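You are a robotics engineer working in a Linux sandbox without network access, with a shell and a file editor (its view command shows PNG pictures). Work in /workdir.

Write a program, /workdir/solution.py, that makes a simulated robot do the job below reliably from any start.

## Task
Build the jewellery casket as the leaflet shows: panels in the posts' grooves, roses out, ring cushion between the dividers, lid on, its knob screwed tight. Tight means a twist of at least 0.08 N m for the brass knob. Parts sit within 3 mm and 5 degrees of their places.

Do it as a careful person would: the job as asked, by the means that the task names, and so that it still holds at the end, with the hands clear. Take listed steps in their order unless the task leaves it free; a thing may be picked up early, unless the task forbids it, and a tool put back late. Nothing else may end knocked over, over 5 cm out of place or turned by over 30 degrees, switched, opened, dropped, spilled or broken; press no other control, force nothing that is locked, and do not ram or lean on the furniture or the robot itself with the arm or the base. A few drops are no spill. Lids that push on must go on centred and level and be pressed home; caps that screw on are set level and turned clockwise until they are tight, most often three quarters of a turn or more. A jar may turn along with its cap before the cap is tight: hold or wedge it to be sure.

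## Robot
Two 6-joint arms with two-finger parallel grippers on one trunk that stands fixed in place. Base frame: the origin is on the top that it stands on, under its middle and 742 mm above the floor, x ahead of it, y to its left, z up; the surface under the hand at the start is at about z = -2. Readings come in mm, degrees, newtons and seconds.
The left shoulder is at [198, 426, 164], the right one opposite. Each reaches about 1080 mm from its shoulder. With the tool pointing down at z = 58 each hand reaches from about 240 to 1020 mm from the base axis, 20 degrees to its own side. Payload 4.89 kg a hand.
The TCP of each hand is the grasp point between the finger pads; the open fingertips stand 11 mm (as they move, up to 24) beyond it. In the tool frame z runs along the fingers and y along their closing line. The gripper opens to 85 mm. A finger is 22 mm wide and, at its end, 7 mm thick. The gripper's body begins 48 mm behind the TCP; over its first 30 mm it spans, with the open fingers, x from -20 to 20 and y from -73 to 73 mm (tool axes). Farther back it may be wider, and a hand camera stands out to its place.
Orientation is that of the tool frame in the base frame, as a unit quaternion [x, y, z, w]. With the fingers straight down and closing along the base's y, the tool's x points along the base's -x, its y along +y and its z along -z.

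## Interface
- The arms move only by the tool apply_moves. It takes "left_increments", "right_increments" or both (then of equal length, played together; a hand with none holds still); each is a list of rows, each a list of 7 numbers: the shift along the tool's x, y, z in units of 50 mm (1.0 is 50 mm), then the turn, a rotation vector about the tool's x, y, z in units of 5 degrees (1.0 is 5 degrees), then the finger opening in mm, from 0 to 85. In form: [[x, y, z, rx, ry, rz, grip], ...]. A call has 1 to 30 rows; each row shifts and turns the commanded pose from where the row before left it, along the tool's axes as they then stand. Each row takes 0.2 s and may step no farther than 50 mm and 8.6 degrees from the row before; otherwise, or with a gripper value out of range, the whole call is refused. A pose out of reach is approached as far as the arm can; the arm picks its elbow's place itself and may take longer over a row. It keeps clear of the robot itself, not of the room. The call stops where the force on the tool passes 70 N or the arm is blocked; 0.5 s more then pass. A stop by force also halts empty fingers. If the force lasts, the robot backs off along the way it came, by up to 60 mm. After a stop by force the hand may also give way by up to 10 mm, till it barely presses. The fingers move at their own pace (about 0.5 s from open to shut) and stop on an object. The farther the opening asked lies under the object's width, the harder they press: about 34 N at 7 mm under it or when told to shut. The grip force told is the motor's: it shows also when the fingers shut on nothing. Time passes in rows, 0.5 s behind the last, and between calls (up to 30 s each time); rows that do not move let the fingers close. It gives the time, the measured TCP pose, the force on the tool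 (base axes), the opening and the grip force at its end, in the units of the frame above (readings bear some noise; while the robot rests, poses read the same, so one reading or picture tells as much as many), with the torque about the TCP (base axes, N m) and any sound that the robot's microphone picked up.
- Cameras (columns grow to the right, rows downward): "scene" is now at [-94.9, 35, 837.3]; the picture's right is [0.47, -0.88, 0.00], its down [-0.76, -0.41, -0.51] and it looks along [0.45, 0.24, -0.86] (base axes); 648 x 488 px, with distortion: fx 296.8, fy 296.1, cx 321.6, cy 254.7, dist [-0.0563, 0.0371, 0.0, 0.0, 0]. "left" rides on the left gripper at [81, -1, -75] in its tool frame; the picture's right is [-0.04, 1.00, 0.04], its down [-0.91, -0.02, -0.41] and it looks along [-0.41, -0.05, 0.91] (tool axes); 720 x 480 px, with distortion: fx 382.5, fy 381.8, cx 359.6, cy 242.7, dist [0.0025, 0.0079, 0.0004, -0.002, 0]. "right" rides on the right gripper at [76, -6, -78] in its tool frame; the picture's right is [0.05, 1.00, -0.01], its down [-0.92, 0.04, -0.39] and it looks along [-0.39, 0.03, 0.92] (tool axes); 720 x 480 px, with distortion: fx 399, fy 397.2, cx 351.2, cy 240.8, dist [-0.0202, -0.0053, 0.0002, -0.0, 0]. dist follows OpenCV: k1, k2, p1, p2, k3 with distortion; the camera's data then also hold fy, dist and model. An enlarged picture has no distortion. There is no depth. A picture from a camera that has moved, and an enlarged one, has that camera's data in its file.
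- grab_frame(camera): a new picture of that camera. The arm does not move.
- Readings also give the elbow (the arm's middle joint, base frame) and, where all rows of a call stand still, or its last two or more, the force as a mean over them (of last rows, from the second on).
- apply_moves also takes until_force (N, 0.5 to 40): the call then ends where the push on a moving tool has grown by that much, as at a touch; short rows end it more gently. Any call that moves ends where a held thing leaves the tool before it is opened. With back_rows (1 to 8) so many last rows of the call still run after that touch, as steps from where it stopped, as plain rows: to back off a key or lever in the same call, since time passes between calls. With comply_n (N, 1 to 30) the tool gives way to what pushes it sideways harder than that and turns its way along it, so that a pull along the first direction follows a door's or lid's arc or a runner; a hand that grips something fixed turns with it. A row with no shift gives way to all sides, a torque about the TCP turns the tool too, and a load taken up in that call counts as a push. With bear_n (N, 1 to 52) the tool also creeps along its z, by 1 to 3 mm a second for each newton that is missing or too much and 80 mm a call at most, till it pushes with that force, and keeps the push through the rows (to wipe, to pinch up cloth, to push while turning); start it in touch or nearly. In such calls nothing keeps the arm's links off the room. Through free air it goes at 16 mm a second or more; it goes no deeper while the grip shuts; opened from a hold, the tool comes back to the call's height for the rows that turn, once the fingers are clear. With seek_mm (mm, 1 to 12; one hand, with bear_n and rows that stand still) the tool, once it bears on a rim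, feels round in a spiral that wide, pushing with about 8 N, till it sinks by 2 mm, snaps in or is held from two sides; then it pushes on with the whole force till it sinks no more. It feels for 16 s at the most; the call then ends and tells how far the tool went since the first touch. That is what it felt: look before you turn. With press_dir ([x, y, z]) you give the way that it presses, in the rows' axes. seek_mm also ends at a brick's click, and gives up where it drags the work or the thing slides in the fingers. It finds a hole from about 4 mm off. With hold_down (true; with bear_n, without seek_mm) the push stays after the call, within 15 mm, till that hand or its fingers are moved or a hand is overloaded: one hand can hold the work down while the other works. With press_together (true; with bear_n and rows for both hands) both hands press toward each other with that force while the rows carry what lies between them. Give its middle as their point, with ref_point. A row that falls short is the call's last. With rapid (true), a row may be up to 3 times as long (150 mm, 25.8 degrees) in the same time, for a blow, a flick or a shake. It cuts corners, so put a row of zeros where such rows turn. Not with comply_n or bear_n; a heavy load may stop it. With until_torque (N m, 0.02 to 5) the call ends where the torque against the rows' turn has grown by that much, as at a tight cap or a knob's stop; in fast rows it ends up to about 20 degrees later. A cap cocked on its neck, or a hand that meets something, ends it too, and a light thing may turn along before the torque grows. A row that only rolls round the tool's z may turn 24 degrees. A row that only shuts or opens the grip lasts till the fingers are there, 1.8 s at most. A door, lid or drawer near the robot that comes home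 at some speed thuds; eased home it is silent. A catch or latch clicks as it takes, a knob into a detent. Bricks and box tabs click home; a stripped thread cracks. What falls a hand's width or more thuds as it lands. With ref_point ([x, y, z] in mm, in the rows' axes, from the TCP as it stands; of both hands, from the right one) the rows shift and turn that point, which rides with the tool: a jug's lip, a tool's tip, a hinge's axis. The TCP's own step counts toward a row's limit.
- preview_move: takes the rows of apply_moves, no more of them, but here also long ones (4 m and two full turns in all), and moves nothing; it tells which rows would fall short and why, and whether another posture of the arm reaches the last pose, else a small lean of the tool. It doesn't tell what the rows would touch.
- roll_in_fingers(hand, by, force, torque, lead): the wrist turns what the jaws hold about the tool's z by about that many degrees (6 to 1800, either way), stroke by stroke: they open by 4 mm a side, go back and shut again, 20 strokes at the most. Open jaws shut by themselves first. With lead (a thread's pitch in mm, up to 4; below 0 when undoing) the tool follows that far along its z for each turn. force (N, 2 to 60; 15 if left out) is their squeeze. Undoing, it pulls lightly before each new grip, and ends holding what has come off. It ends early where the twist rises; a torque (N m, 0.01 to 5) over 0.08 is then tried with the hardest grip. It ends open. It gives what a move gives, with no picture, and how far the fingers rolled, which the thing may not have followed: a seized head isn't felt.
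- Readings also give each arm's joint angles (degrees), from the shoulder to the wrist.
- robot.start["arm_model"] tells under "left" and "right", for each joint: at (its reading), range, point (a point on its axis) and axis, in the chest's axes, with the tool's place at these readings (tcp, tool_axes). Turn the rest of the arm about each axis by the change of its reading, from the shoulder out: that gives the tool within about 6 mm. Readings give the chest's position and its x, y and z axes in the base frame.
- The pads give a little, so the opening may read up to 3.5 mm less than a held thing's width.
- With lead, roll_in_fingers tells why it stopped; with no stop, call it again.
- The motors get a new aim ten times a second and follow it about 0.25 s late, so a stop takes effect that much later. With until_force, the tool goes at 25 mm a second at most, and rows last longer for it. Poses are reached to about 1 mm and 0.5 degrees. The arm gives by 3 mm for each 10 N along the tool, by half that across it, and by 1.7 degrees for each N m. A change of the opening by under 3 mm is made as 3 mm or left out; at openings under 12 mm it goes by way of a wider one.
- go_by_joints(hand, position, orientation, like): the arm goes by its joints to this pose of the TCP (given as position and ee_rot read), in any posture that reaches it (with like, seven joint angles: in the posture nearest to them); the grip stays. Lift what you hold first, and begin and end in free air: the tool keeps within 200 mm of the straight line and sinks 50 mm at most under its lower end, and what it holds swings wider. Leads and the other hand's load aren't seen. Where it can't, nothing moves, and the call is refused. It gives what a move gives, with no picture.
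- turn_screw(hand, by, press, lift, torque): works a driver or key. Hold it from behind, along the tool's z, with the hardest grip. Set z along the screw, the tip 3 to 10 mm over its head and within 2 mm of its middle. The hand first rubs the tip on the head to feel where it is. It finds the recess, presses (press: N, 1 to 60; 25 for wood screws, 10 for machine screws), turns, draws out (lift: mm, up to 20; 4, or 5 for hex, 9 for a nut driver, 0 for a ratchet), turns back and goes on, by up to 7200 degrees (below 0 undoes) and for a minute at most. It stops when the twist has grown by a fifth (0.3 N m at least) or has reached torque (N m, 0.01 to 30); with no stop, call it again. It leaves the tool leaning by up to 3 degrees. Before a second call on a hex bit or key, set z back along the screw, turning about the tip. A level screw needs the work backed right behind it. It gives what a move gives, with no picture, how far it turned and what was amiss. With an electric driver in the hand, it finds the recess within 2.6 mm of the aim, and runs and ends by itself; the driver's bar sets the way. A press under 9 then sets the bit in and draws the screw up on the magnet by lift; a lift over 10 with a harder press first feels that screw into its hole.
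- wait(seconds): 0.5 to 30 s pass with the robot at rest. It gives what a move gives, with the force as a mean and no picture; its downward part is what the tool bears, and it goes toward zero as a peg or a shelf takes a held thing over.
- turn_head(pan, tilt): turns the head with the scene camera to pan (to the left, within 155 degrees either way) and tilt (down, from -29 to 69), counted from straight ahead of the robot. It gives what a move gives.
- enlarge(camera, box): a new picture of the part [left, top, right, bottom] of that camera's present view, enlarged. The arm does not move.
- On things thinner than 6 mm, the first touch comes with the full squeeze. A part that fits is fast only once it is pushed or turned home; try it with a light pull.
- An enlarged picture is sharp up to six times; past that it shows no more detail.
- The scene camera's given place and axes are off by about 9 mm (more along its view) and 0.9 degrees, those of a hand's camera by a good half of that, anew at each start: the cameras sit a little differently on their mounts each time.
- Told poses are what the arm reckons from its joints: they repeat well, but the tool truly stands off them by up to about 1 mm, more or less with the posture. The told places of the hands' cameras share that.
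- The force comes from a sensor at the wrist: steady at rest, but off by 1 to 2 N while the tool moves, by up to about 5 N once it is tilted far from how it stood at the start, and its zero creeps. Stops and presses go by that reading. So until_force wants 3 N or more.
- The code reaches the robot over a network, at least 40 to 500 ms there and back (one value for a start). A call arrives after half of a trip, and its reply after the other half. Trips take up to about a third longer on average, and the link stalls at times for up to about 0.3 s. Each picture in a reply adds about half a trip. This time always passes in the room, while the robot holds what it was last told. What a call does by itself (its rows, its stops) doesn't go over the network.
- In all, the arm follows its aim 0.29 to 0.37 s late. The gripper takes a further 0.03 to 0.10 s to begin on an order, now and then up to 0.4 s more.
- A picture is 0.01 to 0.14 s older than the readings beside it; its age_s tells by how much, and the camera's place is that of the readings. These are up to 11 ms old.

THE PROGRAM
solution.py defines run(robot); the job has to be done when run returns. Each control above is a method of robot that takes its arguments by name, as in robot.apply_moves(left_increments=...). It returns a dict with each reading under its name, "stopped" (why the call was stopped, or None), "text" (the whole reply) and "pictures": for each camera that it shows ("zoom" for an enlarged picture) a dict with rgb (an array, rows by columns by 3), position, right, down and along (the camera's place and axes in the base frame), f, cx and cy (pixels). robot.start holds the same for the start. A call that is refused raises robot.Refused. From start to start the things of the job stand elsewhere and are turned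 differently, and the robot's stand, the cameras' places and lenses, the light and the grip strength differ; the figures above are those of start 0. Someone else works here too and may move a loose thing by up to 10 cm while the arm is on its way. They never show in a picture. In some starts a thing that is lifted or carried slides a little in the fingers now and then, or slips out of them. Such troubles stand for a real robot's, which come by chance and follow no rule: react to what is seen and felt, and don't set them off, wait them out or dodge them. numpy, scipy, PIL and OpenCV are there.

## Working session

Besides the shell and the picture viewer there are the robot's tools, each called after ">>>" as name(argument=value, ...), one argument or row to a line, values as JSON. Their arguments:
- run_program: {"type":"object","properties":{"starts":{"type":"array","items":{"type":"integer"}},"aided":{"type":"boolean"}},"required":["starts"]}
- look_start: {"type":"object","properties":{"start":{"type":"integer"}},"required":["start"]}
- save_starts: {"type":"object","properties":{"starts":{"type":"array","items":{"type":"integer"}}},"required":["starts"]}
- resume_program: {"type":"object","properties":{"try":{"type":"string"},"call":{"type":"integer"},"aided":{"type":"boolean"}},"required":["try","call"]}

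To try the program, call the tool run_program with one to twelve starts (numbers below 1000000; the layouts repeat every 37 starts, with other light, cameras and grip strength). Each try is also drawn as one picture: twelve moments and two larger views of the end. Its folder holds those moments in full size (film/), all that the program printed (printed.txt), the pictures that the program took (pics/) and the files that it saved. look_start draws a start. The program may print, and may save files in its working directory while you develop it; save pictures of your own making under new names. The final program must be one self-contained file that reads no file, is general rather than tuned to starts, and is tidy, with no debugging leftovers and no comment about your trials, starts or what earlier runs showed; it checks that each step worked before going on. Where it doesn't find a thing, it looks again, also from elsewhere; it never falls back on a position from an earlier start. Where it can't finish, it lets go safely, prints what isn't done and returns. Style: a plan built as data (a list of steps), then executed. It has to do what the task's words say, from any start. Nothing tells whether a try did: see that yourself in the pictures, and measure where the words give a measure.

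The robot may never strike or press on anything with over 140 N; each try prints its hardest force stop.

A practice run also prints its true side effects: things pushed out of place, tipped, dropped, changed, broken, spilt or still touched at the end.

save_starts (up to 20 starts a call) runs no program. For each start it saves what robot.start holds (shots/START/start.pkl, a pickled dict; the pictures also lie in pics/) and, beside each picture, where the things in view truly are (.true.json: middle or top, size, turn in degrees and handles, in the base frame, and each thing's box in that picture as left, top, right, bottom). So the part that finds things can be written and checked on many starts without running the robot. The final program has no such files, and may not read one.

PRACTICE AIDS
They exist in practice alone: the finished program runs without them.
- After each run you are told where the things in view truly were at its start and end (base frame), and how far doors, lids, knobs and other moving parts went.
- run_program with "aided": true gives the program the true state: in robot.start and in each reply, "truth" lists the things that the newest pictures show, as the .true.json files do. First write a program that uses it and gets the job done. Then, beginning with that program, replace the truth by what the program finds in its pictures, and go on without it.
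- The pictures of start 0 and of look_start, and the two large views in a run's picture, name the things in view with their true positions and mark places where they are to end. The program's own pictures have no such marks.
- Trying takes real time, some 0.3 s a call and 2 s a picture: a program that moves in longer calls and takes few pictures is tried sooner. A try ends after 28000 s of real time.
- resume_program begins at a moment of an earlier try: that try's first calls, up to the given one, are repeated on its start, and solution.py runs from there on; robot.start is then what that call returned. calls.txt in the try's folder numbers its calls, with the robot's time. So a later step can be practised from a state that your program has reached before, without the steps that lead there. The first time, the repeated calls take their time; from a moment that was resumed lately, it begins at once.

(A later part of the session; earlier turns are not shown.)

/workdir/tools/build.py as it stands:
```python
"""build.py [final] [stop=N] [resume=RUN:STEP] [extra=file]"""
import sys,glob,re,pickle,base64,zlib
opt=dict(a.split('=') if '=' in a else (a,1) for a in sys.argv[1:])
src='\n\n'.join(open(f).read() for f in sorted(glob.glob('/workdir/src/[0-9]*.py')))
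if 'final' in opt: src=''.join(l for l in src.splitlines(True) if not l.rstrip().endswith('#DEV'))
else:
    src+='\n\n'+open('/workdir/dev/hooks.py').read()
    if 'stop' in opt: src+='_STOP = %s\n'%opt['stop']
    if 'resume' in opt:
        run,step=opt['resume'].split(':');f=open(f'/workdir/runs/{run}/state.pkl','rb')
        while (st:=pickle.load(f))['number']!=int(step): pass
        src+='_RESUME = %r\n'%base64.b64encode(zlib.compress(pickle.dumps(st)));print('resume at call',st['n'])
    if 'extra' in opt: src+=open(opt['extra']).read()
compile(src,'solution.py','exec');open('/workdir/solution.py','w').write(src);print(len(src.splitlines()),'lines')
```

```bash
cd /workdir && cat src/70_builder*
```

```text
# ---------------------------------------------------------------------------- the work

OVERVIEWS = ((30, 30, 135), (30, 30, 180), (0, -80, 100), (130, 130, 135), (150, -100, 160))
CALIBRATION_VIEWS = (    # yaw, pitch and roll of the tool, distance, and the aim point on the lid
    (0, 0, 0, 290, 0, 0), (0, 12, 0, 300, -115, 0), (0, 12, 0, 300, 90, -50), (0, 0, 0, 190, 0, 0),
    (0, 24, 0, 230, 0, 0), (0, -15, 0, 240, 0, 0), (0, 10, 22, 235, 0, 0), (0, 10, -22, 235, 0, 0),
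    (-60, 0, 0, 225, 0, 0), (-120, 0, 0, 250, 0, 0), (60, 0, 0, 225, 0, 0), (120, 0, 0, 250, 0, 0))
SURVEY_VIEWS = (    # places over the board from which the camera looks straight down
    [(220, y) for y in (60, -40, -130)] + [(80, y) for y in (-130, -40, 60)]
    + [(-80, y) for y in (60, -40, -150)] + [(-225, y) for y in range(-160, 91, 50)])
PECKS = 14
TIGHT, PITCH = 0.14, 0.8    # the knob's torque in N m, and its thread
STROKE, SPELLS = 260, 18    # the knob is turned in spells of so many degrees
MEETING = np.array([480.0, 0.0, 300.0])    # where one hand passes a part to the other
SLIDE = 8.0    # how far a part may have slid out of the fingers unseen


class Builder:
    """Does the plan's steps with the left arm; the right one only helps to stand up fallen parts."""

    def __init__(self, robot):
        self.robot = robot
        self.left, self.right = Arm(robot, "left"), Arm(robot, "right")
        self.arm = self.left    # the arm at work
        self.troubles = 0
        self.bench = None
        self.held = None    # the part in the fingers
        self.hold = None    # its pose in the tool's frame
        self.grasp = None   # how it was taken
        self.origin = None  # where it was taken from

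    # -- moving about

    def way_to(self, goal):
        """A path up, across and down to the goal, as low as is safe; None if there is none."""
        arm, bench = self.arm, self.bench
        points = hand_points(round(max(arm.opening, arm.asked)))
        if self.held:
            skin = self.held.at(self.hold).hull().skin(8)
            points = np.vstack([points, skin, skin + SLIDE * Z])
        obstacles = []
        if bench:
            obstacles = [part.hull() for part in bench.parts(self.held)] + bench.fittings + bench.surroundings
        step, twist = (20.0, 4.0) if self.held else (40.0, 8.0)
        low, high = sorted((arm.aim[2, 3], goal[2, 3]))
        for height in np.r_[high:high + 200:15, high - 30:low:-30]:
            start, end = (raised(pose, max(height - pose[2, 3], 0)) for pose in (arm.aim, goal))
            across = [start] + arm.arc(start, end, 14.0, 7.0)
            if all(clearance(carry(pose, points), obstacles) > 9 and arm.keeps_off(pose, obstacles) for pose in across):
                path = line(arm.aim, start, step) + arm.arc(start, end, step, twist) + line(end, goal, step)
                if arm.can_follow(path):
                    return path
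        return None

    def travel(self, goal):
        if not (path := self.way_to(goal)):
            raise Trouble("the hand finds no free way")
        self.arm.fly(path)

    def look_at(self, point, yaw, distance, pitch=0.0, roll=0.0):
        """A picture of the point from about this side and distance."""
        arm = self.arm
        tool = pointing_down((0, 0, 0), yaw) @ turn(Y, pitch) @ turn(X, roll)
        outward = unit(np.cross(Z, point - arm.shoulder))
        obstacles = self.bench.boxes() + self.bench.surroundings if self.bench else []
        for farther, lean, swing in itertools.product((0, 50, 100), (0, 10, 20), (0, 25, -25)):
            leaning = turn(outward, lean) @ turn(Z, swing) @ tool
            pose = shift(*point - carry(leaning @ arm.lens.mount, Z * (distance + farther))) @ leaning
            free = arm.reaches(pose) and clearance(carry(pose, hand_points(round(arm.asked))), obstacles) > 12
            if free and (path := self.way_to(pose)):
                arm.fly(path)
                return arm.look()
        raise Trouble("the camera cannot be brought there")

    def close_up(self, view, part):
        return self.arm.zoom(view, part.hull().grown(3.0).corners())

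    # -- getting to know the bench

    def park_right_arm(self):
        self.arm = self.left
        self.right.park()

    def find_bench(self):
        """Finds the work board and the plinth on it, unless they are known."""
        if self.bench:
            return
        board, lid = self.overview()
        self.bench = Bench(board, lid.shape.scale)
        self.bench.loose = [lid]
        try:
            lid = self.calibrate_camera(lid)
            board = self.locate_plinth(raised(board, (lid.pose - board)[2, 3] - LID_REST + 2), lid.shape.scale)
        finally:
            self.bench = None
        self.bench = Bench(board, lid.shape.scale)

    def overview(self):
        """Roughly, the plinth's pose and the lid, seen from high above where the head faces."""
        arm, head = self.arm, self.robot.start["pictures"]["scene"]
        gaze = np.array(head["position"]) - np.multiply(head["along"], head["position"][2] / head["along"][2])
        arm.asked, scale = 0.0, 0.97
        for x, y, yaw in np.roll(OVERVIEWS, -self.troubles, 0):
            middle = find_board(self.look_at(gaze + (x, y, 0), yaw, 560, pitch=24))
            if middle is None:
                continue
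            if carry(inverse(middle), arm.shoulder)[1] > 0:
                middle = middle @ turn(Z, 180)
            views = [self.look_at(carry(middle, (x, 130, 0)), heading(-middle[:3, 1]), 480, 24) for x in (0, 120)]
            plinth = find_plinth(Chart(middle, (380, 330), 2.0), views, scale)
            if plinth is None:
                continue
            known = Part("plinth", shape_of("plinth", scale), plinth).boxes()
            lid = find_lid(Chart(raised(plinth, LID_REST), (820, 480), 3.0), views, scale, known)
            if lid is not None:
                log("board", P(plinth), P(lid))  #DEV
                return plinth, Part("lid", shape_of("lid", scale), lid)
        raise Trouble("the plinth and the lid are not to be seen")

    def calibrate_camera(self, lid):
        """Finds the camera's true place on the hand from the lid's inlay; gives the lid in its true size."""
        board, sightings = self.bench.board, []
        for yaw, pitch, roll, distance, x, y in CALIBRATION_VIEWS:
            view = self.look_at(lid.top + board[:3, :2] @ (x, y), self.bench.front + yaw, distance, pitch, roll)
            if sighting := sight_inlay(lid, view):
                sightings.append(sighting)
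        if len(sightings) < len(CALIBRATION_VIEWS) - 2 - self.troubles:
            raise Trouble("the lid's inlay was lost from view")
        correction, pose, scale, skew, errors = calibrate(self.arm, lid, sightings)
        log("calibration", six_of(correction), P(pose), scale, skew, errors)  #DEV
        if errors.mean() > 0.6 + self.troubles / 5:
            raise Trouble("the pictures of the lid do not agree")
        self.arm.lens.correction = correction
        self.arm.skew += skew
        return Part("lid", shape_of("lid", scale), pose)

    def locate_plinth(self, near, scale):
        views = [self.look_at(carry(near, DECK * Z), self.bench.front + yaw, 250, 10) for yaw in (70, 0, -70)]
        plinth = Part("plinth", shape_of("plinth", scale), find_plinth(Chart(near, (340, 300)), views, scale))
        if plinth.pose is None:
            raise Trouble("the plinth was lost from view")
        fits = [fit_edges(plinth.at(raised(plinth.pose, z)), views, (), (4, 4, 6, 0.02, 0.02, 3), (3.0, 1.5, 0.8, 0.4))
                for z in (-3, 0, 3)]
        fit = max(fits)
        log("plinth", P(fit.pose), [round(f.score, 2) for f in fits], fit.worst, fit.pose[2, 3] - near[2, 3])  #DEV
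        if fit.score < 0.4:
            raise Trouble("the plinth cannot be measured")
        return fit.pose

    def survey(self):
        """Looks the whole board over: first for the parts where they were, then for the missing ones."""
        bench, self.arm.asked = self.bench, 0.0
        aside = (0, 20, -20)[self.troubles % 3]
        views = [self.look_at(carry(bench.board, (x + aside, y + aside, 0)), bench.front, 280, 24)
                 for x, y in SURVEY_VIEWS]
        checkpoint(self, "survey", views)  #DEV
        bench.update(views)
        log("survey", [part.kind for part in bench.loose])  #DEV

    def measure(self, part, views, slack, windows=(2.5, 1.2, 0.6, 0.3), least=0.35):
        """The part's pose by these views."""
        fit = fit_edges(part, views, self.bench.boxes(part), slack, windows)
        log("measure", part.kind, "%.2f %.2f" % (fit.score, fit.worst), six_of(inverse(part.pose) @ fit.pose), P(fit.pose))  #DEV
        if fit.worst < least and fit.score < least + 0.3:
            raise Trouble(f"the {part.kind} is not where it was thought to be")
        return fit.pose

    # -- taking and leaving

    def reach_for(self, part, tool):
        if self.arm.feel(tool, 4.0, 2.5) and apart(self.arm.pose, tool)[0] > 2:
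            raise Trouble(f"the fingers met something on their way to the {part.kind}")

    def pick(self, part, grasp):
        arm = self.arm
        arm.asked, self.grasp = max(60.0, grasp.opening), grasp
        tool = part.pose @ grasp.pose
        yaw = heading(tool[:3, 0]) + (90 if arm.roll(tool) > 0 else -90)
        views = [self.close_up(self.look_at(part.middle, yaw, 200), part)]
        self.travel(backed(tool, 60))
        views.append(self.close_up(arm.look(), part))
        standing = part.tilt < 1.5 and abs(part.pose[2, 3] - self.bench.board[2, 3]) < 2
        if standing:
            part.pose = frame([*part.pose[:2, 3], self.bench.board[2, 3]], Z, part.pose[:3, 0])
        slack = (4, 4, 0.1, 0.1, 0.1, 8) if standing else ANY_WAY
        part.pose = self.measure(part, views, slack, least=0.1)
        if not part.fallen and self.bench.set_facing(part, views):
            raise Trouble(f"the {part.kind} faces another way than it seemed to")
        part.pose = self.measure(part, views[1:], np.minimum(slack, 0.4), (0.8, 0.4, 0.3))
        tool = part.pose @ grasp.pose
        arm.asked = grasp.opening
        self.bench.missed.append(tool)
        arm.glide(backed(tool, 40), 10.0)
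        arm.settle(backed(tool, 32), lambda pose: length((pose - backed(tool, 32))[:2, 3]) / 0.7)
        self.reach_for(part, tool)
        self.bench.missed.pop()
        if not arm.clasp(grasp.width):
            raise Trouble(f"the fingers did not close on the {part.kind}")
        squared = six_of(inverse(arm.pose) @ tool) * (1, 0, 1, 0, 1, 0)
        self.origin = part.pose
        self.held, self.hold = part, motion(squared) @ inverse(grasp.pose)
        if arm.feel(raised(arm.pose, 16), 5.0, 1.5):
            self.work_loose()

    def work_loose(self):
        """Frees the held part from a holder in which it is wedged, by rocking it under a light pull."""
        arm, part = self.arm, self.held
        askew = wrapped(4 * heading((inverse(self.bench.board) @ part.pose)[:3, 0])) / 4
        if part.kind == "post" and not part.fallen and abs(askew) < 15:
            arm.twist(part.middle, -askew, 0.25)
            if not arm.feel(raised(arm.pose, 16), 5.0, 1.5):
                return
        rocking = [self.hold @ turn((1.5, 2.0, 0), side) @ inverse(self.hold) for side in (1, 1, 0, -1, -1, 0)]
        for _ in range(16):
            pull = raised(arm.pose, 2.8)
            arm.follow([pull @ rock for rock in 2 * rocking] + [pull] * 2)
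            log("rocked", (arm.pose @ self.hold - self.origin)[:3, 3], arm.force)  #DEV
            if not arm.feel(raised(arm.pose, 16), 5.0, 1.5):
                raise Trouble(f"the {part.kind} was wedged and has to be gripped anew")
        self.let_go()
        raise Trouble(f"the {part.kind} is stuck")

    def check_hold(self, slack, windows):
        """Measures how the part lies in the fingers."""
        part, view = self.held, self.arm.look()
        part.pose = trued(view.tool @ self.hold)
        views = [view if part.kind == "lid" else self.close_up(view, part)]
        part.pose = self.measure(part, views, slack, windows, 0.5 if part.kind in BOARDS + ("post",) else 0.2)
        self.hold = trued(inverse(view.tool) @ part.pose)
        log("hold", six_of(self.hold @ self.grasp.pose))  #DEV

    def set_down(self, goal):
        arm, tool = self.arm, goal @ inverse(self.hold)
        self.travel(raised(tool, 25))
        if not arm.feel(raised(tool, 10), 4.0, 2.5) and not arm.feel(raised(tool, -8), 3.5, 0.7):
            raise Trouble(f"nothing bears the {self.held.kind}")
        self.held.pose = goal
        self.let_go()

    def put_aside(self, move):
        """Puts a part on a free spot of the board, where it can be gripped anew."""
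        log("ASIDE", move.part.kind, P(move.part.pose), "pitch", move.grasp.pitch, "cost %.1f" % move.cost, P(move.goal))  #DEV
        self.pick(move.part, move.grasp)
        self.set_down(move.goal)

    def hand_over(self, part, grasp):
        """Holds a part that lay flat upright in the air, where the right hand takes it from above
        and stands it on the board. Tells whether there is a way to do so with this grasp."""
        giver, taker, bench = self.left, self.right, self.bench
        outward = heading(MEETING - giver.shoulder) - heading(grasp.pose[:3, 2])
        shown = part.at(shift(*MEETING) @ turn(Z, outward))
        hand = [box.grown(1.0).moved(shown.pose @ grasp.pose) for box in HAND_BOXES + finger_boxes(grasp.opening)]
        move = best_of(taker, bench.moves_aside(taker, shown, bench.picks(taker, shown, hand)))
        if not move or not giver.reaches(shown.pose @ grasp.pose):
            return False
        log("HAND OVER", part.kind, P(part.pose), six_of(grasp.pose), six_of(move.grasp.pose), P(move.goal))  #DEV
        self.pick(part, grasp)
        self.travel(shown.pose @ inverse(self.hold))
        tool, taker.asked = shown.pose @ move.grasp.pose, move.grasp.opening
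        taker.fly(taker.arc(taker.aim, raised(tool, 100), 40.0, 8.0))
        taker.glide(raised(tool, 35), 10.0)
        if taker.feel(tool, 4.0, 2.5) or not taker.clasp(move.grasp.width):
            taker.grip(move.grasp.opening)
            taker.park()
            raise Trouble(f"the right hand did not get the {part.kind}")
        giver.grip(grasp.opening)
        self.arm, self.grasp, self.hold, self.origin = taker, move.grasp, inverse(move.grasp.pose), move.goal
        giver.glide(giver.aim @ shift(z=-60), 10.0)
        giver.park()
        self.set_down(move.goal)
        self.park_right_arm()
        return True

    def push(self, part):
        """Pushes a part into the open with the shut fingers; tells whether there is a way to."""
        arm = self.arm
        if not (way := self.bench.way_to_push(arm, part)):
            return False
        start, end = way
        log("PUSH", part.kind, P(part.pose), (end - start)[:3, 3], P(start))  #DEV
        arm.grip(0)
< truncated lines 282-326 >
...= None
        arm.rise(45, 8.0)

    # -- putting in

    def sight_seat(self, move):
        """Measures the seat's guides with the hand turned as it will be with the part."""
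        arm, bench, part = self.arm, self.bench, move.part
        guides = list(dict.fromkeys(guide for _, _, guide, _ in bench.contacts(move)))
        views = {guide: [] for guide in guides}
        tool = raised(move.goal @ move.grasp.pose, 110 if part.kind == "lid" else JOINTS[part.kind].above)
        arm.asked = WIDE_OPEN
        for back in (0, 70):
            self.travel(shift(*-back * unit(tool[:2, 0])) @ tool)
            view = arm.look()
            for guide in guides:
                if guide is bench.plinth:
                    views[guide] += [view, self.close_up(view, part.at(move.goal))]
                elif len(outline(guide, view, bench.boxes(guide))[0]) > 25:
                    views[guide].append(self.close_up(view, guide) if guide.kind == "post" else view)
        if bench.plinth in guides:
            bench.move_casket(self.measure(bench.plinth, views.pop(bench.plinth), LEVEL, (1.5, 0.8, 0.4), 0.25))
        for guide in filter(views.get, views):
            guide.pose = self.measure(guide, views[guide], SEATED, (1.5, 0.8, 0.4, 0.3), 0.25)
        move.goal = bench.fitting_pose(move)

    def aim_part(self, pose):
        """Brings the held part to rest closely over the spot of this pose."""
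        part = self.held
        corners = np.c_[SQUARE * part.size[:2] / 2, np.zeros(4)]
        tolerance = np.maximum(0.55 * np.array(JOINTS[part.kind].play), 0.25)

        def miss(tool):
            return np.abs((carry(inverse(pose) @ tool @ self.hold, corners) - corners)[:, :2] / tolerance).max()

        self.arm.settle(pose @ inverse(self.hold), miss)

    def gauge(self, pose):
        """Stands the held part on the flat at this pose, to feel how far it has slid in the fingers."""
        arm, tool = self.arm, pose @ inverse(self.hold)
        arm.glide(raised(tool, 15), 5.0)
        if not arm.feel(raised(tool, -4), 3.0, 0.7):
            raise Trouble(f"nothing bears the {self.held.kind}")
        slid = (arm.pose - tool)[2, 3] + 0.5
        log("gauge", slid)  #DEV
        if slid > 1.2 or self.held.kind == "knob":
            self.hold = inverse(tool) @ raised(pose, -slid)
        arm.rise(12, 6.0)

    def enter(self, goal):
        """Pecks at the seat's mouth till the part's foot is in; gives the goal as it was felt."""
        arm, part = self.arm, self.held
        joint, span = JOINTS[part.kind], part.size[0]
        entry = joint.entry * self.bench.scale
        ends = {"long panel": (1, -1), "short panel": (1, -1), "divider": (1,)}.get(part.kind, (0,))
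        corners, mouth = np.outer(ends, X) * span / 2, Mouth(joint.play, len(ends))
        for _ in range(PECKS):
            along, first, last = mouth.best()
            felt = goal @ shift(along, (first + last) / 2) @ turn(Z, np.degrees((first - last) / span))
            tipped = raised(felt, entry) @ turn(Y, np.degrees(joint.lead / span))
            self.aim_part(raised(tipped, joint.lead / 2 + 2.5))
            unloaded = arm.force[2]
            deep = raised(tipped, ends[-1] * joint.lead / 2 - 3.2) @ inverse(self.hold)
            stopped = arm.feel(deep, joint.touch, 0.4)
            if not stopped and arm.force[2] - unloaded > 1.8 and joint.lead:
                raise Trouble(f"the {part.kind} has turned in the fingers")
            feet = carry(inverse(raised(goal, entry)) @ arm.pose @ self.hold, corners) - corners
            log("PECK", np.array([along, first, last]), stopped, *feet)  #DEV
            for foot, (x, y, z) in enumerate(feet, 1):
                entered = z < (-1.6 if part.kind == "knob" else -2.0) or not stopped
                mouth.learn(foot, x, y, entered)
                if not entered:
                    break
            else:
                return felt
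            arm.feel(raised(tipped, joint.lead / 2 + 2.5) @ inverse(self.hold), 10.0, 2.5)
        raise Trouble(f"the {part.kind} does not find its seat")

    def sink(self, pose, step):
        """Lowers the held part to this pose, past slight catches."""
        for force in (3.0, 3.5, 4.5, 6.0):
            if not self.arm.feel(pose @ inverse(self.hold), force, step):
                return
        raise Trouble(f"the {self.held.kind} jams on its way down")

    def insert(self, move):
        arm, part = self.arm, move.part
        joint = JOINTS[part.kind]
        entry = joint.entry * self.bench.scale
        self.travel(raised(move.goal @ inverse(self.hold), joint.above))
        if part.kind in ("cushion", "lid"):
            self.check_hold((1, 1, 3, 0.4, 0.4, 0.5), (4.0, 2.0, 1.0, 0.5, 0.3))
        if joint.above > entry + 30:
            self.aim_part(raised(move.goal, joint.above))
            self.sink(raised(move.goal, entry + 15), 1.5)
        if part.kind not in ("cushion", "lid"):
            self.gauge(raised(move.goal, entry) @ shift(y=-4.5))
            slack = (1.5, 0.3, 0.05, 0.03, 0.05, 0.03) if part.kind in BOARDS else (1, 1, 0.1, 0.4, 0.4, 0.5)
            self.check_hold(slack, (1.5, 0.8, 0.4, 0.3))
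        goal = part.pose = self.enter(move.goal)
        if part.kind == "knob":
            return
        if part.kind == "cushion":    # the fingers must open clear of the dividers
            tips = carry(goal @ inverse(self.hold), hand_points(round(arm.opening)))[:, 2].min()
            rim = max(divider.top[2] for divider in self.bench.placed("divider"))
            log("release at", rim + 3 - tips)  #DEV
            return self.sink(raised(goal, rim + 3 - tips), 1.2)
        if part.kind in PANELS:
            self.sink(raised(goal, entry - 14), 1.0)
        if entry > 10:
            self.sink(raised(goal, 4), 2.0)
        for force in (5.0, 7.0, 9.0):
            arm.feel(raised(goal, -4) @ inverse(self.hold), force, 0.8)
            left = (arm.pose @ self.hold - goal)[2, 3]
            log("home? left %.2f" % left, arm.opening)  #DEV
            if left < 2.0:
                return
        if left > min(entry / 2, SLIDE):
            raise Trouble(f"the {part.kind} does not go home")

    def press_home(self, part, force):
        """Presses on the middle of the part with the shut fingers."""
        arm = self.arm
        arm.grip(0)
        tool = frame(part.top + Z * tip_reach(0), -Z, arm.pose[:3, 0])
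        home = self.bench.place_in(self.bench.seat_under(part), part.pose)
        self.travel(raised(tool, 35))
        arm.glide(raised(tool, 16), 10.0)
        arm.feel(raised(tool, (home - part.pose)[2, 3] - 3), force, 1.0)
        part.pose = raised(part.pose, (arm.pose - tool)[2, 3])
        log("pressed, left %.2f" % (arm.pose - tool)[2, 3])  #DEV
        arm.rise(45, 8.0)

    def look_over(self, part):
        """Measures the part from both sides where it has been left; gives the close-ups."""
        self.arm.asked = WIDE_OPEN
        yaw = heading(self.arm.pose[:3, 0])
        if part.kind in BOARDS:
            yaw += wrapped(2 * (heading(part.pose[:3, 0]) - yaw)) / 2
        views, close_ups = [], []
        for roll in (20, -20):
            views.append(self.look_at(part.middle, yaw, 210, 5, roll))
            close_ups.append(self.close_up(views[-1], part))
        lean = 0.2 if part.kind in PANELS else 2    # a panel whose top is in both grooves cannot lean
        part.pose = self.measure(part, close_ups, (3, 3, 1, lean, 1, 4), least=0.3)
        self.bench.set_facing(part, close_ups)
        if part.kind not in ("lid", "knob"):
            self.bench.track(views, [self.bench.plinth.pose], (2.0, 1.0, 0.5))
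        return close_ups

    def install(self, kind):
        """Fills all the seats of this kind."""
        arm, bench = self.arm, self.bench
        while bench.free_seats(kind):
            checkpoint(self, kind)  #DEV
            parts = [part for part in bench.loose if part.kind == kind and not part.fallen]
            if not parts:
                raise Trouble(f"no {kind} stands ready")
            if part := next(filter(bench.seat_under, parts), None):
                self.travel(raised(arm.neutral(part.top, -Z), 70))
                self.look_over(part)
                if not bench.book(part) and bench.seat_under(part):
                    self.press_home(part, 8.0)
                    self.look_over(part)
                if bench.book(part):
                    continue
                parts = [part]
            if not (move := bench.plan(arm, parts)):
                self.dislodge(parts[self.troubles % len(parts)])
                raise Trouble(f"there was no room to grip the {kind}")
            log("MOVE", kind, P(move.part.pose), "pitch", move.grasp.pitch, "cost %.1f" % move.cost, P(move.goal), bool(move.seat))  #DEV
            if not move.seat:
                self.put_aside(move)
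                continue
            self.sight_seat(move)
            self.pick(move.part, move.grasp)
            self.insert(move)
            if kind == "knob":
                move.part.pose, self.held = arm.pose @ self.hold, None
                arm.screw(STROKE, TIGHT, PITCH)
            self.let_go()
            if kind == "cushion":
                self.press_home(move.part, 4.0)
            self.look_over(move.part)
            if not bench.book(move.part):
                raise Trouble(f"the {kind} does not sit right")

    def gather_dividers(self):
        """Reaches over both dividers and closes the fingers to the width that they have when upright."""
        arm, plinth, scale = self.arm, self.bench.plinth, self.bench.scale
        width = 2 * PAD_EDGES[1] * scale + 0.5
        tips = carry(plinth.pose, ((DECK + SIZE["divider"][2]) * scale - 12) * Z)
        tools = [frame(tips + tip_reach(width) * Z, -Z, side * plinth.pose[:3, 1]) for side in (1, -1)]
        tool = min(tools, key=lambda pose: abs(arm.roll(pose)))
        arm.asked = width + 28
        self.travel(raised(tool, 40))
        arm.settle(raised(tool, 30), lambda pose: length((pose - tool)[:2, 3]) / 0.6)
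        if not arm.feel(tool, 3.0, 2.0):
            arm.grip(width)
            arm.grip(width + 10)
        arm.rise(45, 8.0)

    def check_dividers(self):
        """Sees that the dividers still stand upright beside the cushion, unless the lid covers them."""
        bench, (cushion,) = self.bench, self.bench.placed("cushion")
        if any(part.kind == "lid" and length((part.middle - cushion.middle)[:2]) < 125 for part in bench.parts()):
            return
        for _ in range(3):
            self.travel(raised(pointing_down(cushion.top, bench.front), 90))
            views = self.look_over(cushion)
            if max(bench.lean_of(divider, views) for divider in bench.placed("divider")) < 4.5:
                return
            self.gather_dividers()
        raise Trouble("a divider leans")

    def tighten(self):
        """Screws the knob down, a few strokes at a time, and proves the torque by a slow last turn."""
        arm, (lid, knob) = self.arm, self.bench.placed("lid", "knob")
        self.grasp = next(grasps_of(knob))
        tool = arm.neutral(carry(knob.pose, self.grasp.pose[:3, 3]), -Z)
        gap = knob.pose[2, 3] - lid.top[2]
        arm.asked = self.grasp.opening
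        self.travel(raised(tool, 45))
        self.reach_for(knob, tool)
        for spell in range(1, SPELLS):
            if arm.screw(STROKE, TIGHT, PITCH):
                break
            arm.glide(raised(tool, -min(spell * PITCH * STROKE / 360, gap)))
        tight = arm.clasp(self.grasp.width) and arm.twist(arm.pose[:3, 3], -40, TIGHT)
        self.let_go()
        knob.pose = raised(knob.pose, -gap)
        self.look_over(knob)
        log("knob gap", gap, knob.pose[2, 3] - lid.top[2])  #DEV
        if not tight or knob.pose[2, 3] > lid.top[2] + 2:
            raise Trouble("the knob does not come tight")

    def free_hand(self):
        """Puts down what the hand still holds, and lifts the hand clear."""
        arm, bench, part = self.arm, self.bench, self.held
        if part and arm.clasp(self.grasp.width):
            try:
                caught = arm.feel(raised(arm.pose, JOINTS[part.kind].above), 6.0, 2.5)
                part.pose = arm.pose @ self.hold
                if not caught:
                    move = best_of(arm, bench.moves_aside(arm, part, [self.grasp]))
                    self.set_down(move.goal if move else self.origin)
            except Trouble:
                arm.feel(raised(arm.pose, bench.board[2, 3] - arm.pose[2, 3]), 3.0, 2.0)
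        if self.grasp:
            self.let_go()

    def withdraw(self):
        self.travel(self.arm.neutral(self.bench.middle[:3, 3] + 300 * Z, -Z))

    def has_filled(self, kind=None):
        return bool(kind and self.bench and not self.bench.free_seats(kind))

    def give_up(self):
        for action in (self.free_hand, self.withdraw) if self.bench else ():
            try:
                action()
            except (Trouble, ValueError, self.robot.Refused) as trouble:
                print(f"letting go: {trouble}")


PLAN = [
    ("free the hand", Builder.free_hand),
    ("park the right arm", Builder.park_right_arm),
    ("find the work board", Builder.find_bench),
    ("find the parts", Builder.survey),
    ("stand up what lies", Builder.stand_up),
    ("stand the posts in the plinth", Builder.install, "post"),
    ("slide the long panels into the grooves, roses out", Builder.install, "long panel"),
    ("slide the short panels into the grooves, roses out", Builder.install, "short panel"),
    ("stand the dividers in the lining", Builder.install, "divider"),
    ("lay the ring cushion between the dividers", Builder.install, "cushion"),
    ("see that the dividers stand upright", Builder.check_dividers),
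    ("put the lid on", Builder.install, "lid"),
    ("start the knob on its stud", Builder.install, "knob"),
    ("screw the knob tight", Builder.tighten),
    ("take the hand clear", Builder.withdraw),
]
TRIES = 8


def run(robot):
    """Goes through the plan; after a trouble it begins anew, and what is done is passed over."""
    robot = Recorder(robot)  #DEV
    builder, tries, number = Builder(robot), [0] * len(PLAN), 0
    while number < len(PLAN):
        name, action, *arguments = PLAN[number]
        if skipped(builder, number, name): number += 1; continue  #DEV
        try:
            action(builder, *arguments)
            number += 1
        except (Trouble, ValueError, robot.Refused) as trouble:
            log("TROUBLE", trouble, _tb.format_exc() if isinstance(trouble, ValueError) else "")  #DEV
            print(f"{name}: {trouble}")
            builder.troubles += 1
            tries[number] += 1
            if tries[number] == TRIES:
                builder.give_up()
                print("Not done:", "; ".join(step[0] for step in PLAN[number:-1] if not builder.has_filled(*step[2:])))
                return
            number = 0
    print("The casket is built.")
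```

```bash
cd /workdir && grep "STEP" runs/046_start261/log.txt && python tools/build.py resume=046_start261:13 stop=1 && sed -n 280,330p src/70_builder.py && grep -n "def lean_of" -A22 src/60_bench.py && cat dev/inside.py
```

```text
[101 110] ==== STEP 1 survey
[101 110] ==== STEP 2 post
[156 193] ==== STEP 3 post
[207 260] ==== STEP 4 post
[256 327] ==== STEP 5 post
[302 392] ==== STEP 6 long panel
[355 468] ==== STEP 7 long panel
[403 546] ==== STEP 8 short panel
[454 619] ==== STEP 9 short panel
[505 699] ==== STEP 10 divider
[562 784] ==== STEP 11 divider
[609 852] ==== STEP 12 cushion
[658 921] ==== STEP 13 lid
[700 972] ==== STEP 14 knob
resume at call 658
2514 lines
        log("PUSH", part.kind, P(part.pose), (end - start)[:3, 3], P(start))  #DEV
        arm.grip(0)
        self.travel(raised(start, 45))
        self.reach_for(part, start)
        arm.feel(end, 4.0, 2.5)
        log("pushed", (arm.pose - start)[:3, 3], arm.force)  #DEV
        arm.glide(shift(*4 * unit((start - end)[:3, 3])) @ arm.pose)
        arm.rise(45, 8.0)
        return True

    def rescue(self, part):
        """Stands a fallen part up, or lays it out for that; tells whether there is a way to."""
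        arm, bench = self.arm, self.bench
        checkpoint(self, "rescue " + part.kind)  #DEV
        if part.kind in ("post", "knob"):
            move = bench.way_up(arm, part)
        else:
            grasps = bench.picks(arm, part)
            move = best_of(arm, bench.moves_aside(arm, part, grasps))
            if grasps and not move:
                arm.park()
                return any(self.hand_over(part, grasp) for grasp in grasps[:8] if arm.can_reach(part.pose @ grasp.pose))
        if move:
            self.put_aside(move)
        return bool(move)

    def dislodge(self, part):
        """Gets a part out of a place where it cannot be gripped well; tells whether there is a way to."""
        if move := self.bench.way_out(self.arm, part):
            self.put_aside(move)
        return bool(move) or self.push(part)

    def stand_up(self):
        """Stands up the parts that lie or lean, the uppermost first, as far as there is room to."""
        bench = self.bench
        for _ in bench.seats:
            fallen = sorted((part for part in bench.loose if part.fallen), key=lambda part: -part.middle[2])
            if not (part := next(itertools.chain(filter(self.rescue, fallen), filter(self.dislodge, fallen)), None)):
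                return
            bench.forget(part)
            self.survey()

    def let_go(self):
        arm = self.arm
        arm.grip(max(self.grasp.width + 9, arm.opening))
        log("opened", arm.opening, arm.force)  #DEV
        self.held = self.grasp = None
        arm.rise(45, 8.0)

    # -- putting in

295:    def lean_of(self, divider, views):
296-        """By how many degrees these views show a divider to lean away from the cushion."""
297-        _, right = self.guide("divider", divider.middle)
298-        if carry(inverse(right), self.plinth.middle)[1] < 0:
299-            right = right @ turn(Z, 180)
300-        others, trials = self.boxes(divider), []
301-        for lean in range(0, 28, 4):
302-            fit = fit_edges(divider.at(right @ turn(X, lean)), views, others, (2, 1, 0.3, 0.5, 0.3, 1))
303-            aside = -carry(inverse(right), divider.at(fit.pose).top)[1]
304-            trials.append((fit.score - 0.1 * (lean > 0), np.degrees(aside / divider.size[2])))
305-        log("lean", np.array(trials).T.round(2).tolist())  #DEV
306-        return max(trials)[1]
307-
308-    def forget(self, part):
309-        self.loose.remove(part)
310-        self.lost.append(part)
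311-
312-    def search(self, views):
313-        """Finds the missing parts: first those that stand on the board, then the others."""
314-        if self.missing("lid"):
315-            chart = Chart(raised(self.middle, LID_REST), (800, 440), 2.0)
316-            if (pose := find_lid(chart, views, self.scale, self.plinth.boxes())) is not None:
317-                fit = fit_edges(self.part("lid", pose), views, (), ANY_WAY, (4.0, 2.0, 1.0, 0.5))
"""inside.py RUN start:x,y,z ... : last two views of the open casket"""
from common import *
run=sys.argv[1];ims=[]
for a in sys.argv[2:]:
    n,c=a.split(':');c=np.array(list(map(float,c.split(','))))
    fs=sorted(glob.glob(f'/workdir/runs/{run}_start{n}/pics/*_left.png'),key=lambda f:-int(f.split('/')[-1].split('_')[0]));got=[]
    for f in fs:
        p=json.load(open(f[:-3]+'json'));p['rgb']=cv2.imread(f)[:,:,::-1].copy()
        for k in ('position','right','along'): p.setdefault(k,p.get(k))
        v=S.View(p,S.Lens(np.eye(4),np.eye(4)),85)
        q=c+(0,0,42);px=v.project(q)
        if np.abs(px-v.size/2).max()>45 or S.length(v.eye-q)>330: continue
        col=v.colours((q+np.random.RandomState(0).uniform(-10,10,(30,3))*(1,1,0))).mean(0)
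        if col[0]>1.7*col[1] and col[2]>col[1]:
            im=(255*(p['rgb'][:,:,::-1]/255.)**.7).astype(np.uint8)[30:450,130:590].copy();cv2.putText(im,n+' '+f.split('/')[-1][:-9],(5,25),0,.8,(0,255,255),2);got.append(im)
        if len(got)==2: break
    ims+=got
tile(ims,4)
```

>>> resume_program(
  try="046_start261",
  call=658,
)

```text
start 261: the program ran to its end; ended at 952 s after 30 calls; force stops 0; side effects: none; picture: runs/047_start261/film.png
truly, at the start (base frame, mm): corner post middle [410.0, 531.0, 37.0], turned -133.0 degrees; corner post middle [345.0, 414.0, 38.0], turned -133.0 degrees; corner post middle [312.0, 378.0, 38.0], turned 47.0 degrees; corner post middle [234.0, 300.0, 37.0], turned 41.0 degrees; long rose panel middle [595.0, 442.0, 32.0], turned 47.0 degrees; long rose panel middle [627.0, 413.0, 32.0], turned 47.0 degrees; short rose panel middle [469.0, 560.0, 32.0], turned 11.0 degrees; short rose panel middle [501.0, 531.0, 32.0], turned 47.0 degrees; divider middle [532.0, 501.0, 24.0], turned 47.0 degrees; divider middle [569.0, 457.0, 24.0], turned 47.0 degrees; ring cushion middle [191.0, 256.0, 22.0], turned -110.0 degrees; casket lid middle [300.0, 134.0, 28.0], turned 39.0 degrees; brass knob middle [157.0, 184.0, 21.0], turned 36.0 degrees; casket leaflet middle [648.0, 197.0, 132.0], turned -132.0 degrees; casket plinth middle [428.0, 303.0, 20.0], turned -133.0 degrees; yellow shorts middle [165.0, -122.0, 33.0], its own corners (two of the hem, then the upper outer ends) [[124.0, -154.0, 1.0], [213.0, -230.0, 1.0], [297.0, -161.0, 3.0], [206.0, -39.0, 3.0]], the middle of its top edge [234.0, -163.0, 1.0], 18% lying open
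truly, at the end (base frame, mm): corner post middle [444.0, 391.0, 43.0], turned -132.0 degrees; corner post middle [515.0, 324.0, 43.0], turned 137.0 degrees; corner post middle [413.0, 214.0, 43.0], turned 47.0 degrees; corner post middle [341.0, 281.0, 43.0], turned -43.0 degrees; long rose panel middle [393.0, 336.0, 49.0], turned -133.0 degrees; long rose panel middle [464.0, 269.0, 49.0], turned 47.0 degrees; short rose panel middle [480.0, 357.0, 49.0], turned 137.0 degrees; short rose panel middle [378.0, 247.0, 49.0], turned -43.0 degrees; divider middle [443.0, 318.0, 41.0], turned -43.0 degrees; divider middle [415.0, 287.0, 41.0], turned -43.0 degrees; ring cushion middle [428.0, 302.0, 45.0], turned -133.0 degrees; casket lid middle [300.0, 134.0, 28.0], turned 39.0 degrees; brass knob middle [157.0, 184.0, 21.0], turned 36.0 degrees; casket plinth middle [428.0, 303.0, 20.0], turned -133.0 degrees; blue work board middle [401.0, 328.0, 10.0], turned -133.0 degrees; casket leaflet middle [648.0, 197.0, 132.0], turned -132.0 degrees
```

```bash
cd /workdir && cat runs/047_start261/log.txt | cut -c1-220; cat runs/047_start261/printed.txt; ls runs/047_start261/pics; python dev/inside.py 047 261:429,303,20
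```

```text
[0 0] ==== PLAN 4 stand up what lies
[0 0] ==== PLAN 5 stand the posts in the plinth
[0 0] ==== PLAN 6 slide the long panels into the grooves, roses out
[0 0] ==== PLAN 7 slide the short panels into the grooves, roses out
[0 0] ==== PLAN 8 stand the dividers in the lining
[0 0] ==== PLAN 9 lay the ring cushion between the dividers
[0 0] ==== PLAN 10 see that the dividers stand upright
[10 929] measure cushion 0.86 0.84 [-0.2  -0.06 -0.1   0.02  0.05 -0.02] (428.2 301.5 30.9 yaw -133.3 tilt 0.1)
[10 929] track 0.70 [-0.18 -0.14  0.06 -0.   -0.   -0.02]
[10 929] lean [[0.55, 0.65, 0.63, 0.57, 0.84, 0.56, 0.45], [1.31, 8.11, 8.18, 10.14, 16.3, 20.55, 22.15]]
[10 929] lean [[0.86, 0.47, 0.5, 0.16, 0.25, 0.2, 0.21], [-0.82, 5.72, 5.74, 14.46, 15.41, 23.77, 27.56]]
[13 935] settle 1 0.57 [-0.25 -0.23  0.39 -0.11  0.04  0.04]
[14 938] feel 29.4 of 29.6 False 3.0 [-0.9 -0.3  1.4] [-0.15 -0.08 -0.03] [-0.39 -0.23  0.04  0.04]
[27 951] measure cushion 0.85 0.81 [ 0.46  0.24 -0.01  0.04  0.07  0.15] (428.1 301.2 31.0 yaw -133.2 tilt 0.2)
[27 951] track 0.72 [ 0.13  0.08  0.04 -0.   -0.    0.02]
[27 951] lean [[0.84, 0.55, 0.44, 0.34, 0.18, 0.12, 0.14], [0.81, 0.77, 7.42, 7.43, 13.87, 19.94, 20.0]]
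[27 951] lean [[0.85, 0.43, 0.47, 0.16, 0.22, 0.18, 0.19], [-0.74, 5.68, 5.7, 14.36, 15.17, 23.8, 27.49]]
[27 951] ==== PLAN 11 put the lid on
[27 951] ==== STEP 1 lid
712_zoom.json
712_zoom.png
713_left.json
713_left.png
714_right.json
714_right.png
715_scene.json
715_scene.png
720_left.json
720_left.png
721_zoom.json
721_zoom.png
724_left.json
724_left.png
725_zoom.json
725_zoom.png
737_left.json
737_left.png
738_zoom.json
738_zoom.png
741_left.json
741_left.png
742_zoom.json
742_zoom.png
```

View /workdir/view/a.png

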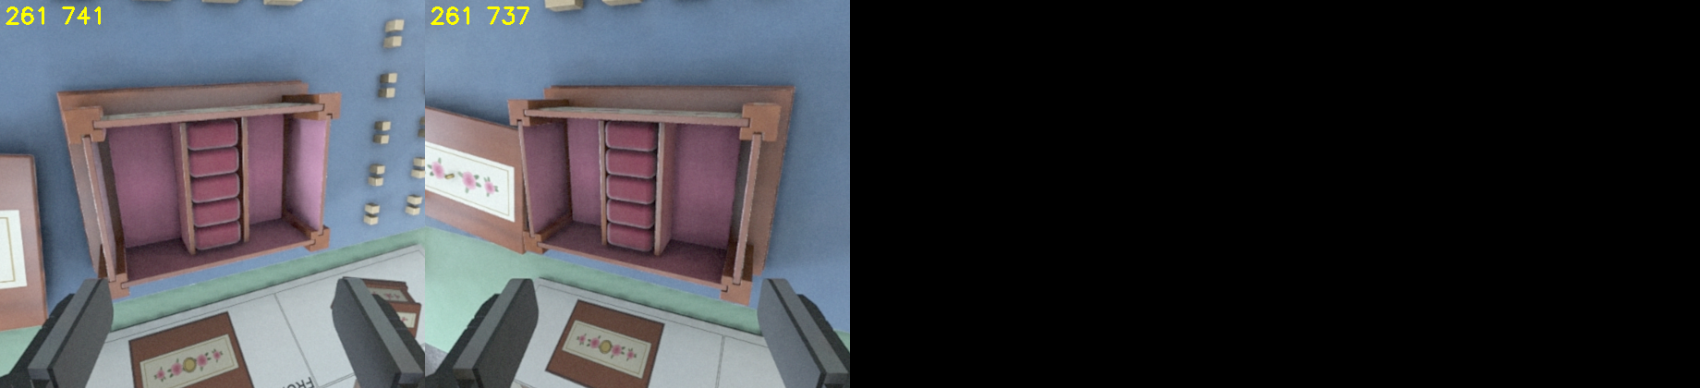

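```bash
cd /workdir && python tools/build.py resume=046_start261:12 stop=2
```

```text
resume at call 609
2514 lines
```

>>> resume_program(
  try="046_start261",
  call=609,
)

```text
start 261: the program ran to its end; ended at 928 s after 61 calls; force stops 0; side effects: none; picture: runs/048_start261/film.png
truly, at the start (base frame, mm): corner post middle [410.0, 531.0, 37.0], turned -133.0 degrees; corner post middle [345.0, 414.0, 38.0], turned -133.0 degrees; corner post middle [312.0, 378.0, 38.0], turned 47.0 degrees; corner post middle [234.0, 300.0, 37.0], turned 41.0 degrees; long rose panel middle [595.0, 442.0, 32.0], turned 47.0 degrees; long rose panel middle [627.0, 413.0, 32.0], turned 47.0 degrees; short rose panel middle [469.0, 560.0, 32.0], turned 11.0 degrees; short rose panel middle [501.0, 531.0, 32.0], turned 47.0 degrees; divider middle [532.0, 501.0, 24.0], turned 47.0 degrees; divider middle [569.0, 457.0, 24.0], turned 47.0 degrees; ring cushion middle [191.0, 256.0, 22.0], turned -110.0 degrees; casket lid middle [300.0, 134.0, 28.0], turned 39.0 degrees; brass knob middle [157.0, 184.0, 21.0], turned 36.0 degrees; casket leaflet middle [648.0, 197.0, 132.0], turned -132.0 degrees; casket plinth middle [428.0, 303.0, 20.0], turned -133.0 degrees; yellow shorts middle [165.0, -122.0, 33.0], its own corners (two of the hem, then the upper outer ends) [[124.0, -154.0, 1.0], [213.0, -230.0, 1.0], [297.0, -161.0, 3.0], [206.0, -39.0, 3.0]], the middle of its top edge [234.0, -163.0, 1.0], 18% lying open
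truly, at the end (base frame, mm): corner post middle [444.0, 391.0, 43.0], turned -132.0 degrees; corner post middle [515.0, 324.0, 43.0], turned 137.0 degrees; corner post middle [413.0, 214.0, 43.0], turned 47.0 degrees; corner post middle [341.0, 281.0, 43.0], turned -43.0 degrees; long rose panel middle [393.0, 336.0, 49.0], turned -133.0 degrees; long rose panel middle [464.0, 269.0, 49.0], turned 47.0 degrees; short rose panel middle [480.0, 357.0, 49.0], turned 137.0 degrees; short rose panel middle [378.0, 247.0, 49.0], turned -43.0 degrees; divider middle [442.0, 318.0, 41.0], turned -43.0 degrees; divider middle [414.0, 287.0, 41.0], turned -43.0 degrees; ring cushion middle [428.0, 301.0, 45.0], turned -133.0 degrees; casket lid middle [300.0, 134.0, 28.0], turned 39.0 degrees; brass knob middle [157.0, 184.0, 21.0], turned 36.0 degrees; casket plinth middle [428.0, 303.0, 20.0], turned -133.0 degrees; blue work board middle [401.0, 328.0, 10.0], turned -133.0 degrees; casket leaflet middle [648.0, 197.0, 132.0], turned -132.0 degrees
```

```bash
cd /workdir && cat runs/048_start261/log.txt | cut -c1-220 | sed -n 5,80p; cat runs/048_start261/printed.txt; cp solution_045_final.py.txt solution.py
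```

```text
[0 0] ==== PLAN 8 stand the dividers in the lining
[0 0] ==== PLAN 9 lay the ring cushion between the dividers
[0 0] ==== STEP 1 cushion
[3 0] MOVE cushion (191.0 255.3 7.9 yaw -110.1 tilt 0.6) pitch 15 cost 8.0 (427.8 301.8 30.9 yaw -133.0 tilt 0.0) True
[9 858] measure divider 0.82 0.78 [ 1.16  0.09  0.   -0.01  0.   -0.25] (413.7 286.9 24.7 yaw 136.8 tilt 0.2)
[9 858] measure divider 0.80 0.77 [ 0.66 -0.12  0.   -0.    0.   -0.01] (441.9 317.7 25.2 yaw 136.9 tilt 0.1)
[9 858] measure long panel 0.80 0.71 [-0.32 -0.04 -0.    0.02 -0.01 -0.08] (464.0 268.4 24.8 yaw -132.8 tilt 0.0)
[9 858] measure long panel 0.84 0.81 [ 0.21  0.18  0.01  0.14 -0.01 -0.  ] (392.3 335.9 24.7 yaw 46.9 tilt 0.3)
[9 858] fitting -0.216 0.112 -0.103 [ 0.12 -0.35 -0.52 -0.11  0.46  0.35 -0.17 -0.19]
[17 868] measure cushion 0.75 0.71 [-0.83 -0.65  0.05  0.01  0.03 -0.27] (190.6 256.3 8.0 yaw -110.4 tilt 0.0)
[17 868] measure cushion 0.76 0.76 [ 0.04  0.42  0.08  0.01 -0.   -0.02] (191.0 256.1 8.1 yaw -110.4 tilt 0.0)
[19 871] settle 1 0.11 [ 0.1   0.04 -0.1   0.15  0.06  0.09]
[20 875] feel 32.7 of 32.1 False 4.0 [-0.9 -0.4  0.2] [-0.06 -0.16 -0.04] [0.33 0.61 0.06 0.09]
[21 876] gripped 34.8 [-1.  -0.3  1.3]
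[22 879] feel -16.2 of -16.0 False 5.0 [-1.5 -0.3  0.4] [-0.08 -0.22 -0.01] [ 0.11 -0.13  0.    0.  ]
[26 884] measure cushion 0.68 0.68 [-0.39 -0.53  0.85  0.26 -0.13  0.26] (427.2 302.3 90.9 yaw -132.6 tilt 0.3)
[26 884] hold [ 0.66  0.5  -1.11  0.19 -0.32 -0.22]
[28 888] settle 2 1.01 [ 0.14  0.41 -0.12 -0.08  0.21 -0.24]
[29 891] feel 17.3 of 17.2 False 3.0 [-1.9  0.   0. ] [-0.2  -0.23 -0.01] [-0.46  0.4  -0.26 -0.15]
[30 892] settle 1 0.75 [-0.31 -0.38  0.29 -0.09 -0.32  0.19]
[31 896] feel 5.9 of 5.3 False 3.0 [-1.   0.7  0.2] [-0.   -0.2  -0.02] [-0.44 -0.31  0.28  0.28]
[31 896] PECK [0. 0. 0.] False [ 0.52  0.11 -3.75]
[31 896] release at 14.481
[32 898] feel 7.9 of 7.7 False 3.0 [-0.6 -0.2  0.3] [-0.06 -0.07 -0.01] [-0.21 -0.3   0.08  0.07]
[33 900] opened 43.6 [-0.7  0.1  0.7]
[39 912] feel 16.4 of 19.6 True 4.0 [-0.9  0.   1.4] [-0.1  -0.1  -0.01] [-0.26  0.37 -0.11 -0.01]
[39 912] pressed, left 0.18
[48 920] measure cushion 0.86 0.85 [ 0.74  0.52  0.02  0.05  0.04 -0.13] (427.9 301.0 31.1 yaw -133.2 tilt 0.0)
[48 920] track 0.69 [-0.03 -0.14  0.05 -0.01  0.    0.03]
[48 920] INSPECT cushion [ 0.56  0.77  0.15  0.06  0.04 -0.26]
[48 920] ==== PLAN 10 see that the dividers stand upright
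[58 928] measure cushion 0.86 0.85 [ 0.06  0.02  0.01  0.   -0.05 -0.03] (427.9 301.0 31.1 yaw -133.3 tilt 0.0)
[58 928] track 0.70 [ 0.05  0.    0.06 -0.01 -0.   -0.  ]
[58 928] lean [[0.84, 0.54, 0.46, 0.39, 0.19, 0.14, 0.18], [0.35, 0.31, 6.92, 6.92, 14.0, 19.88, 20.2]]
[58 928] lean [[0.85, 0.43, 0.54, 0.18, 0.25, 0.25, 0.21], [-0.48, 5.74, 5.97, 13.59, 14.7, 23.66, 27.28]]
[58 928] ==== PLAN 11 put the lid on
[58 928] ==== STEP 2 lid
```

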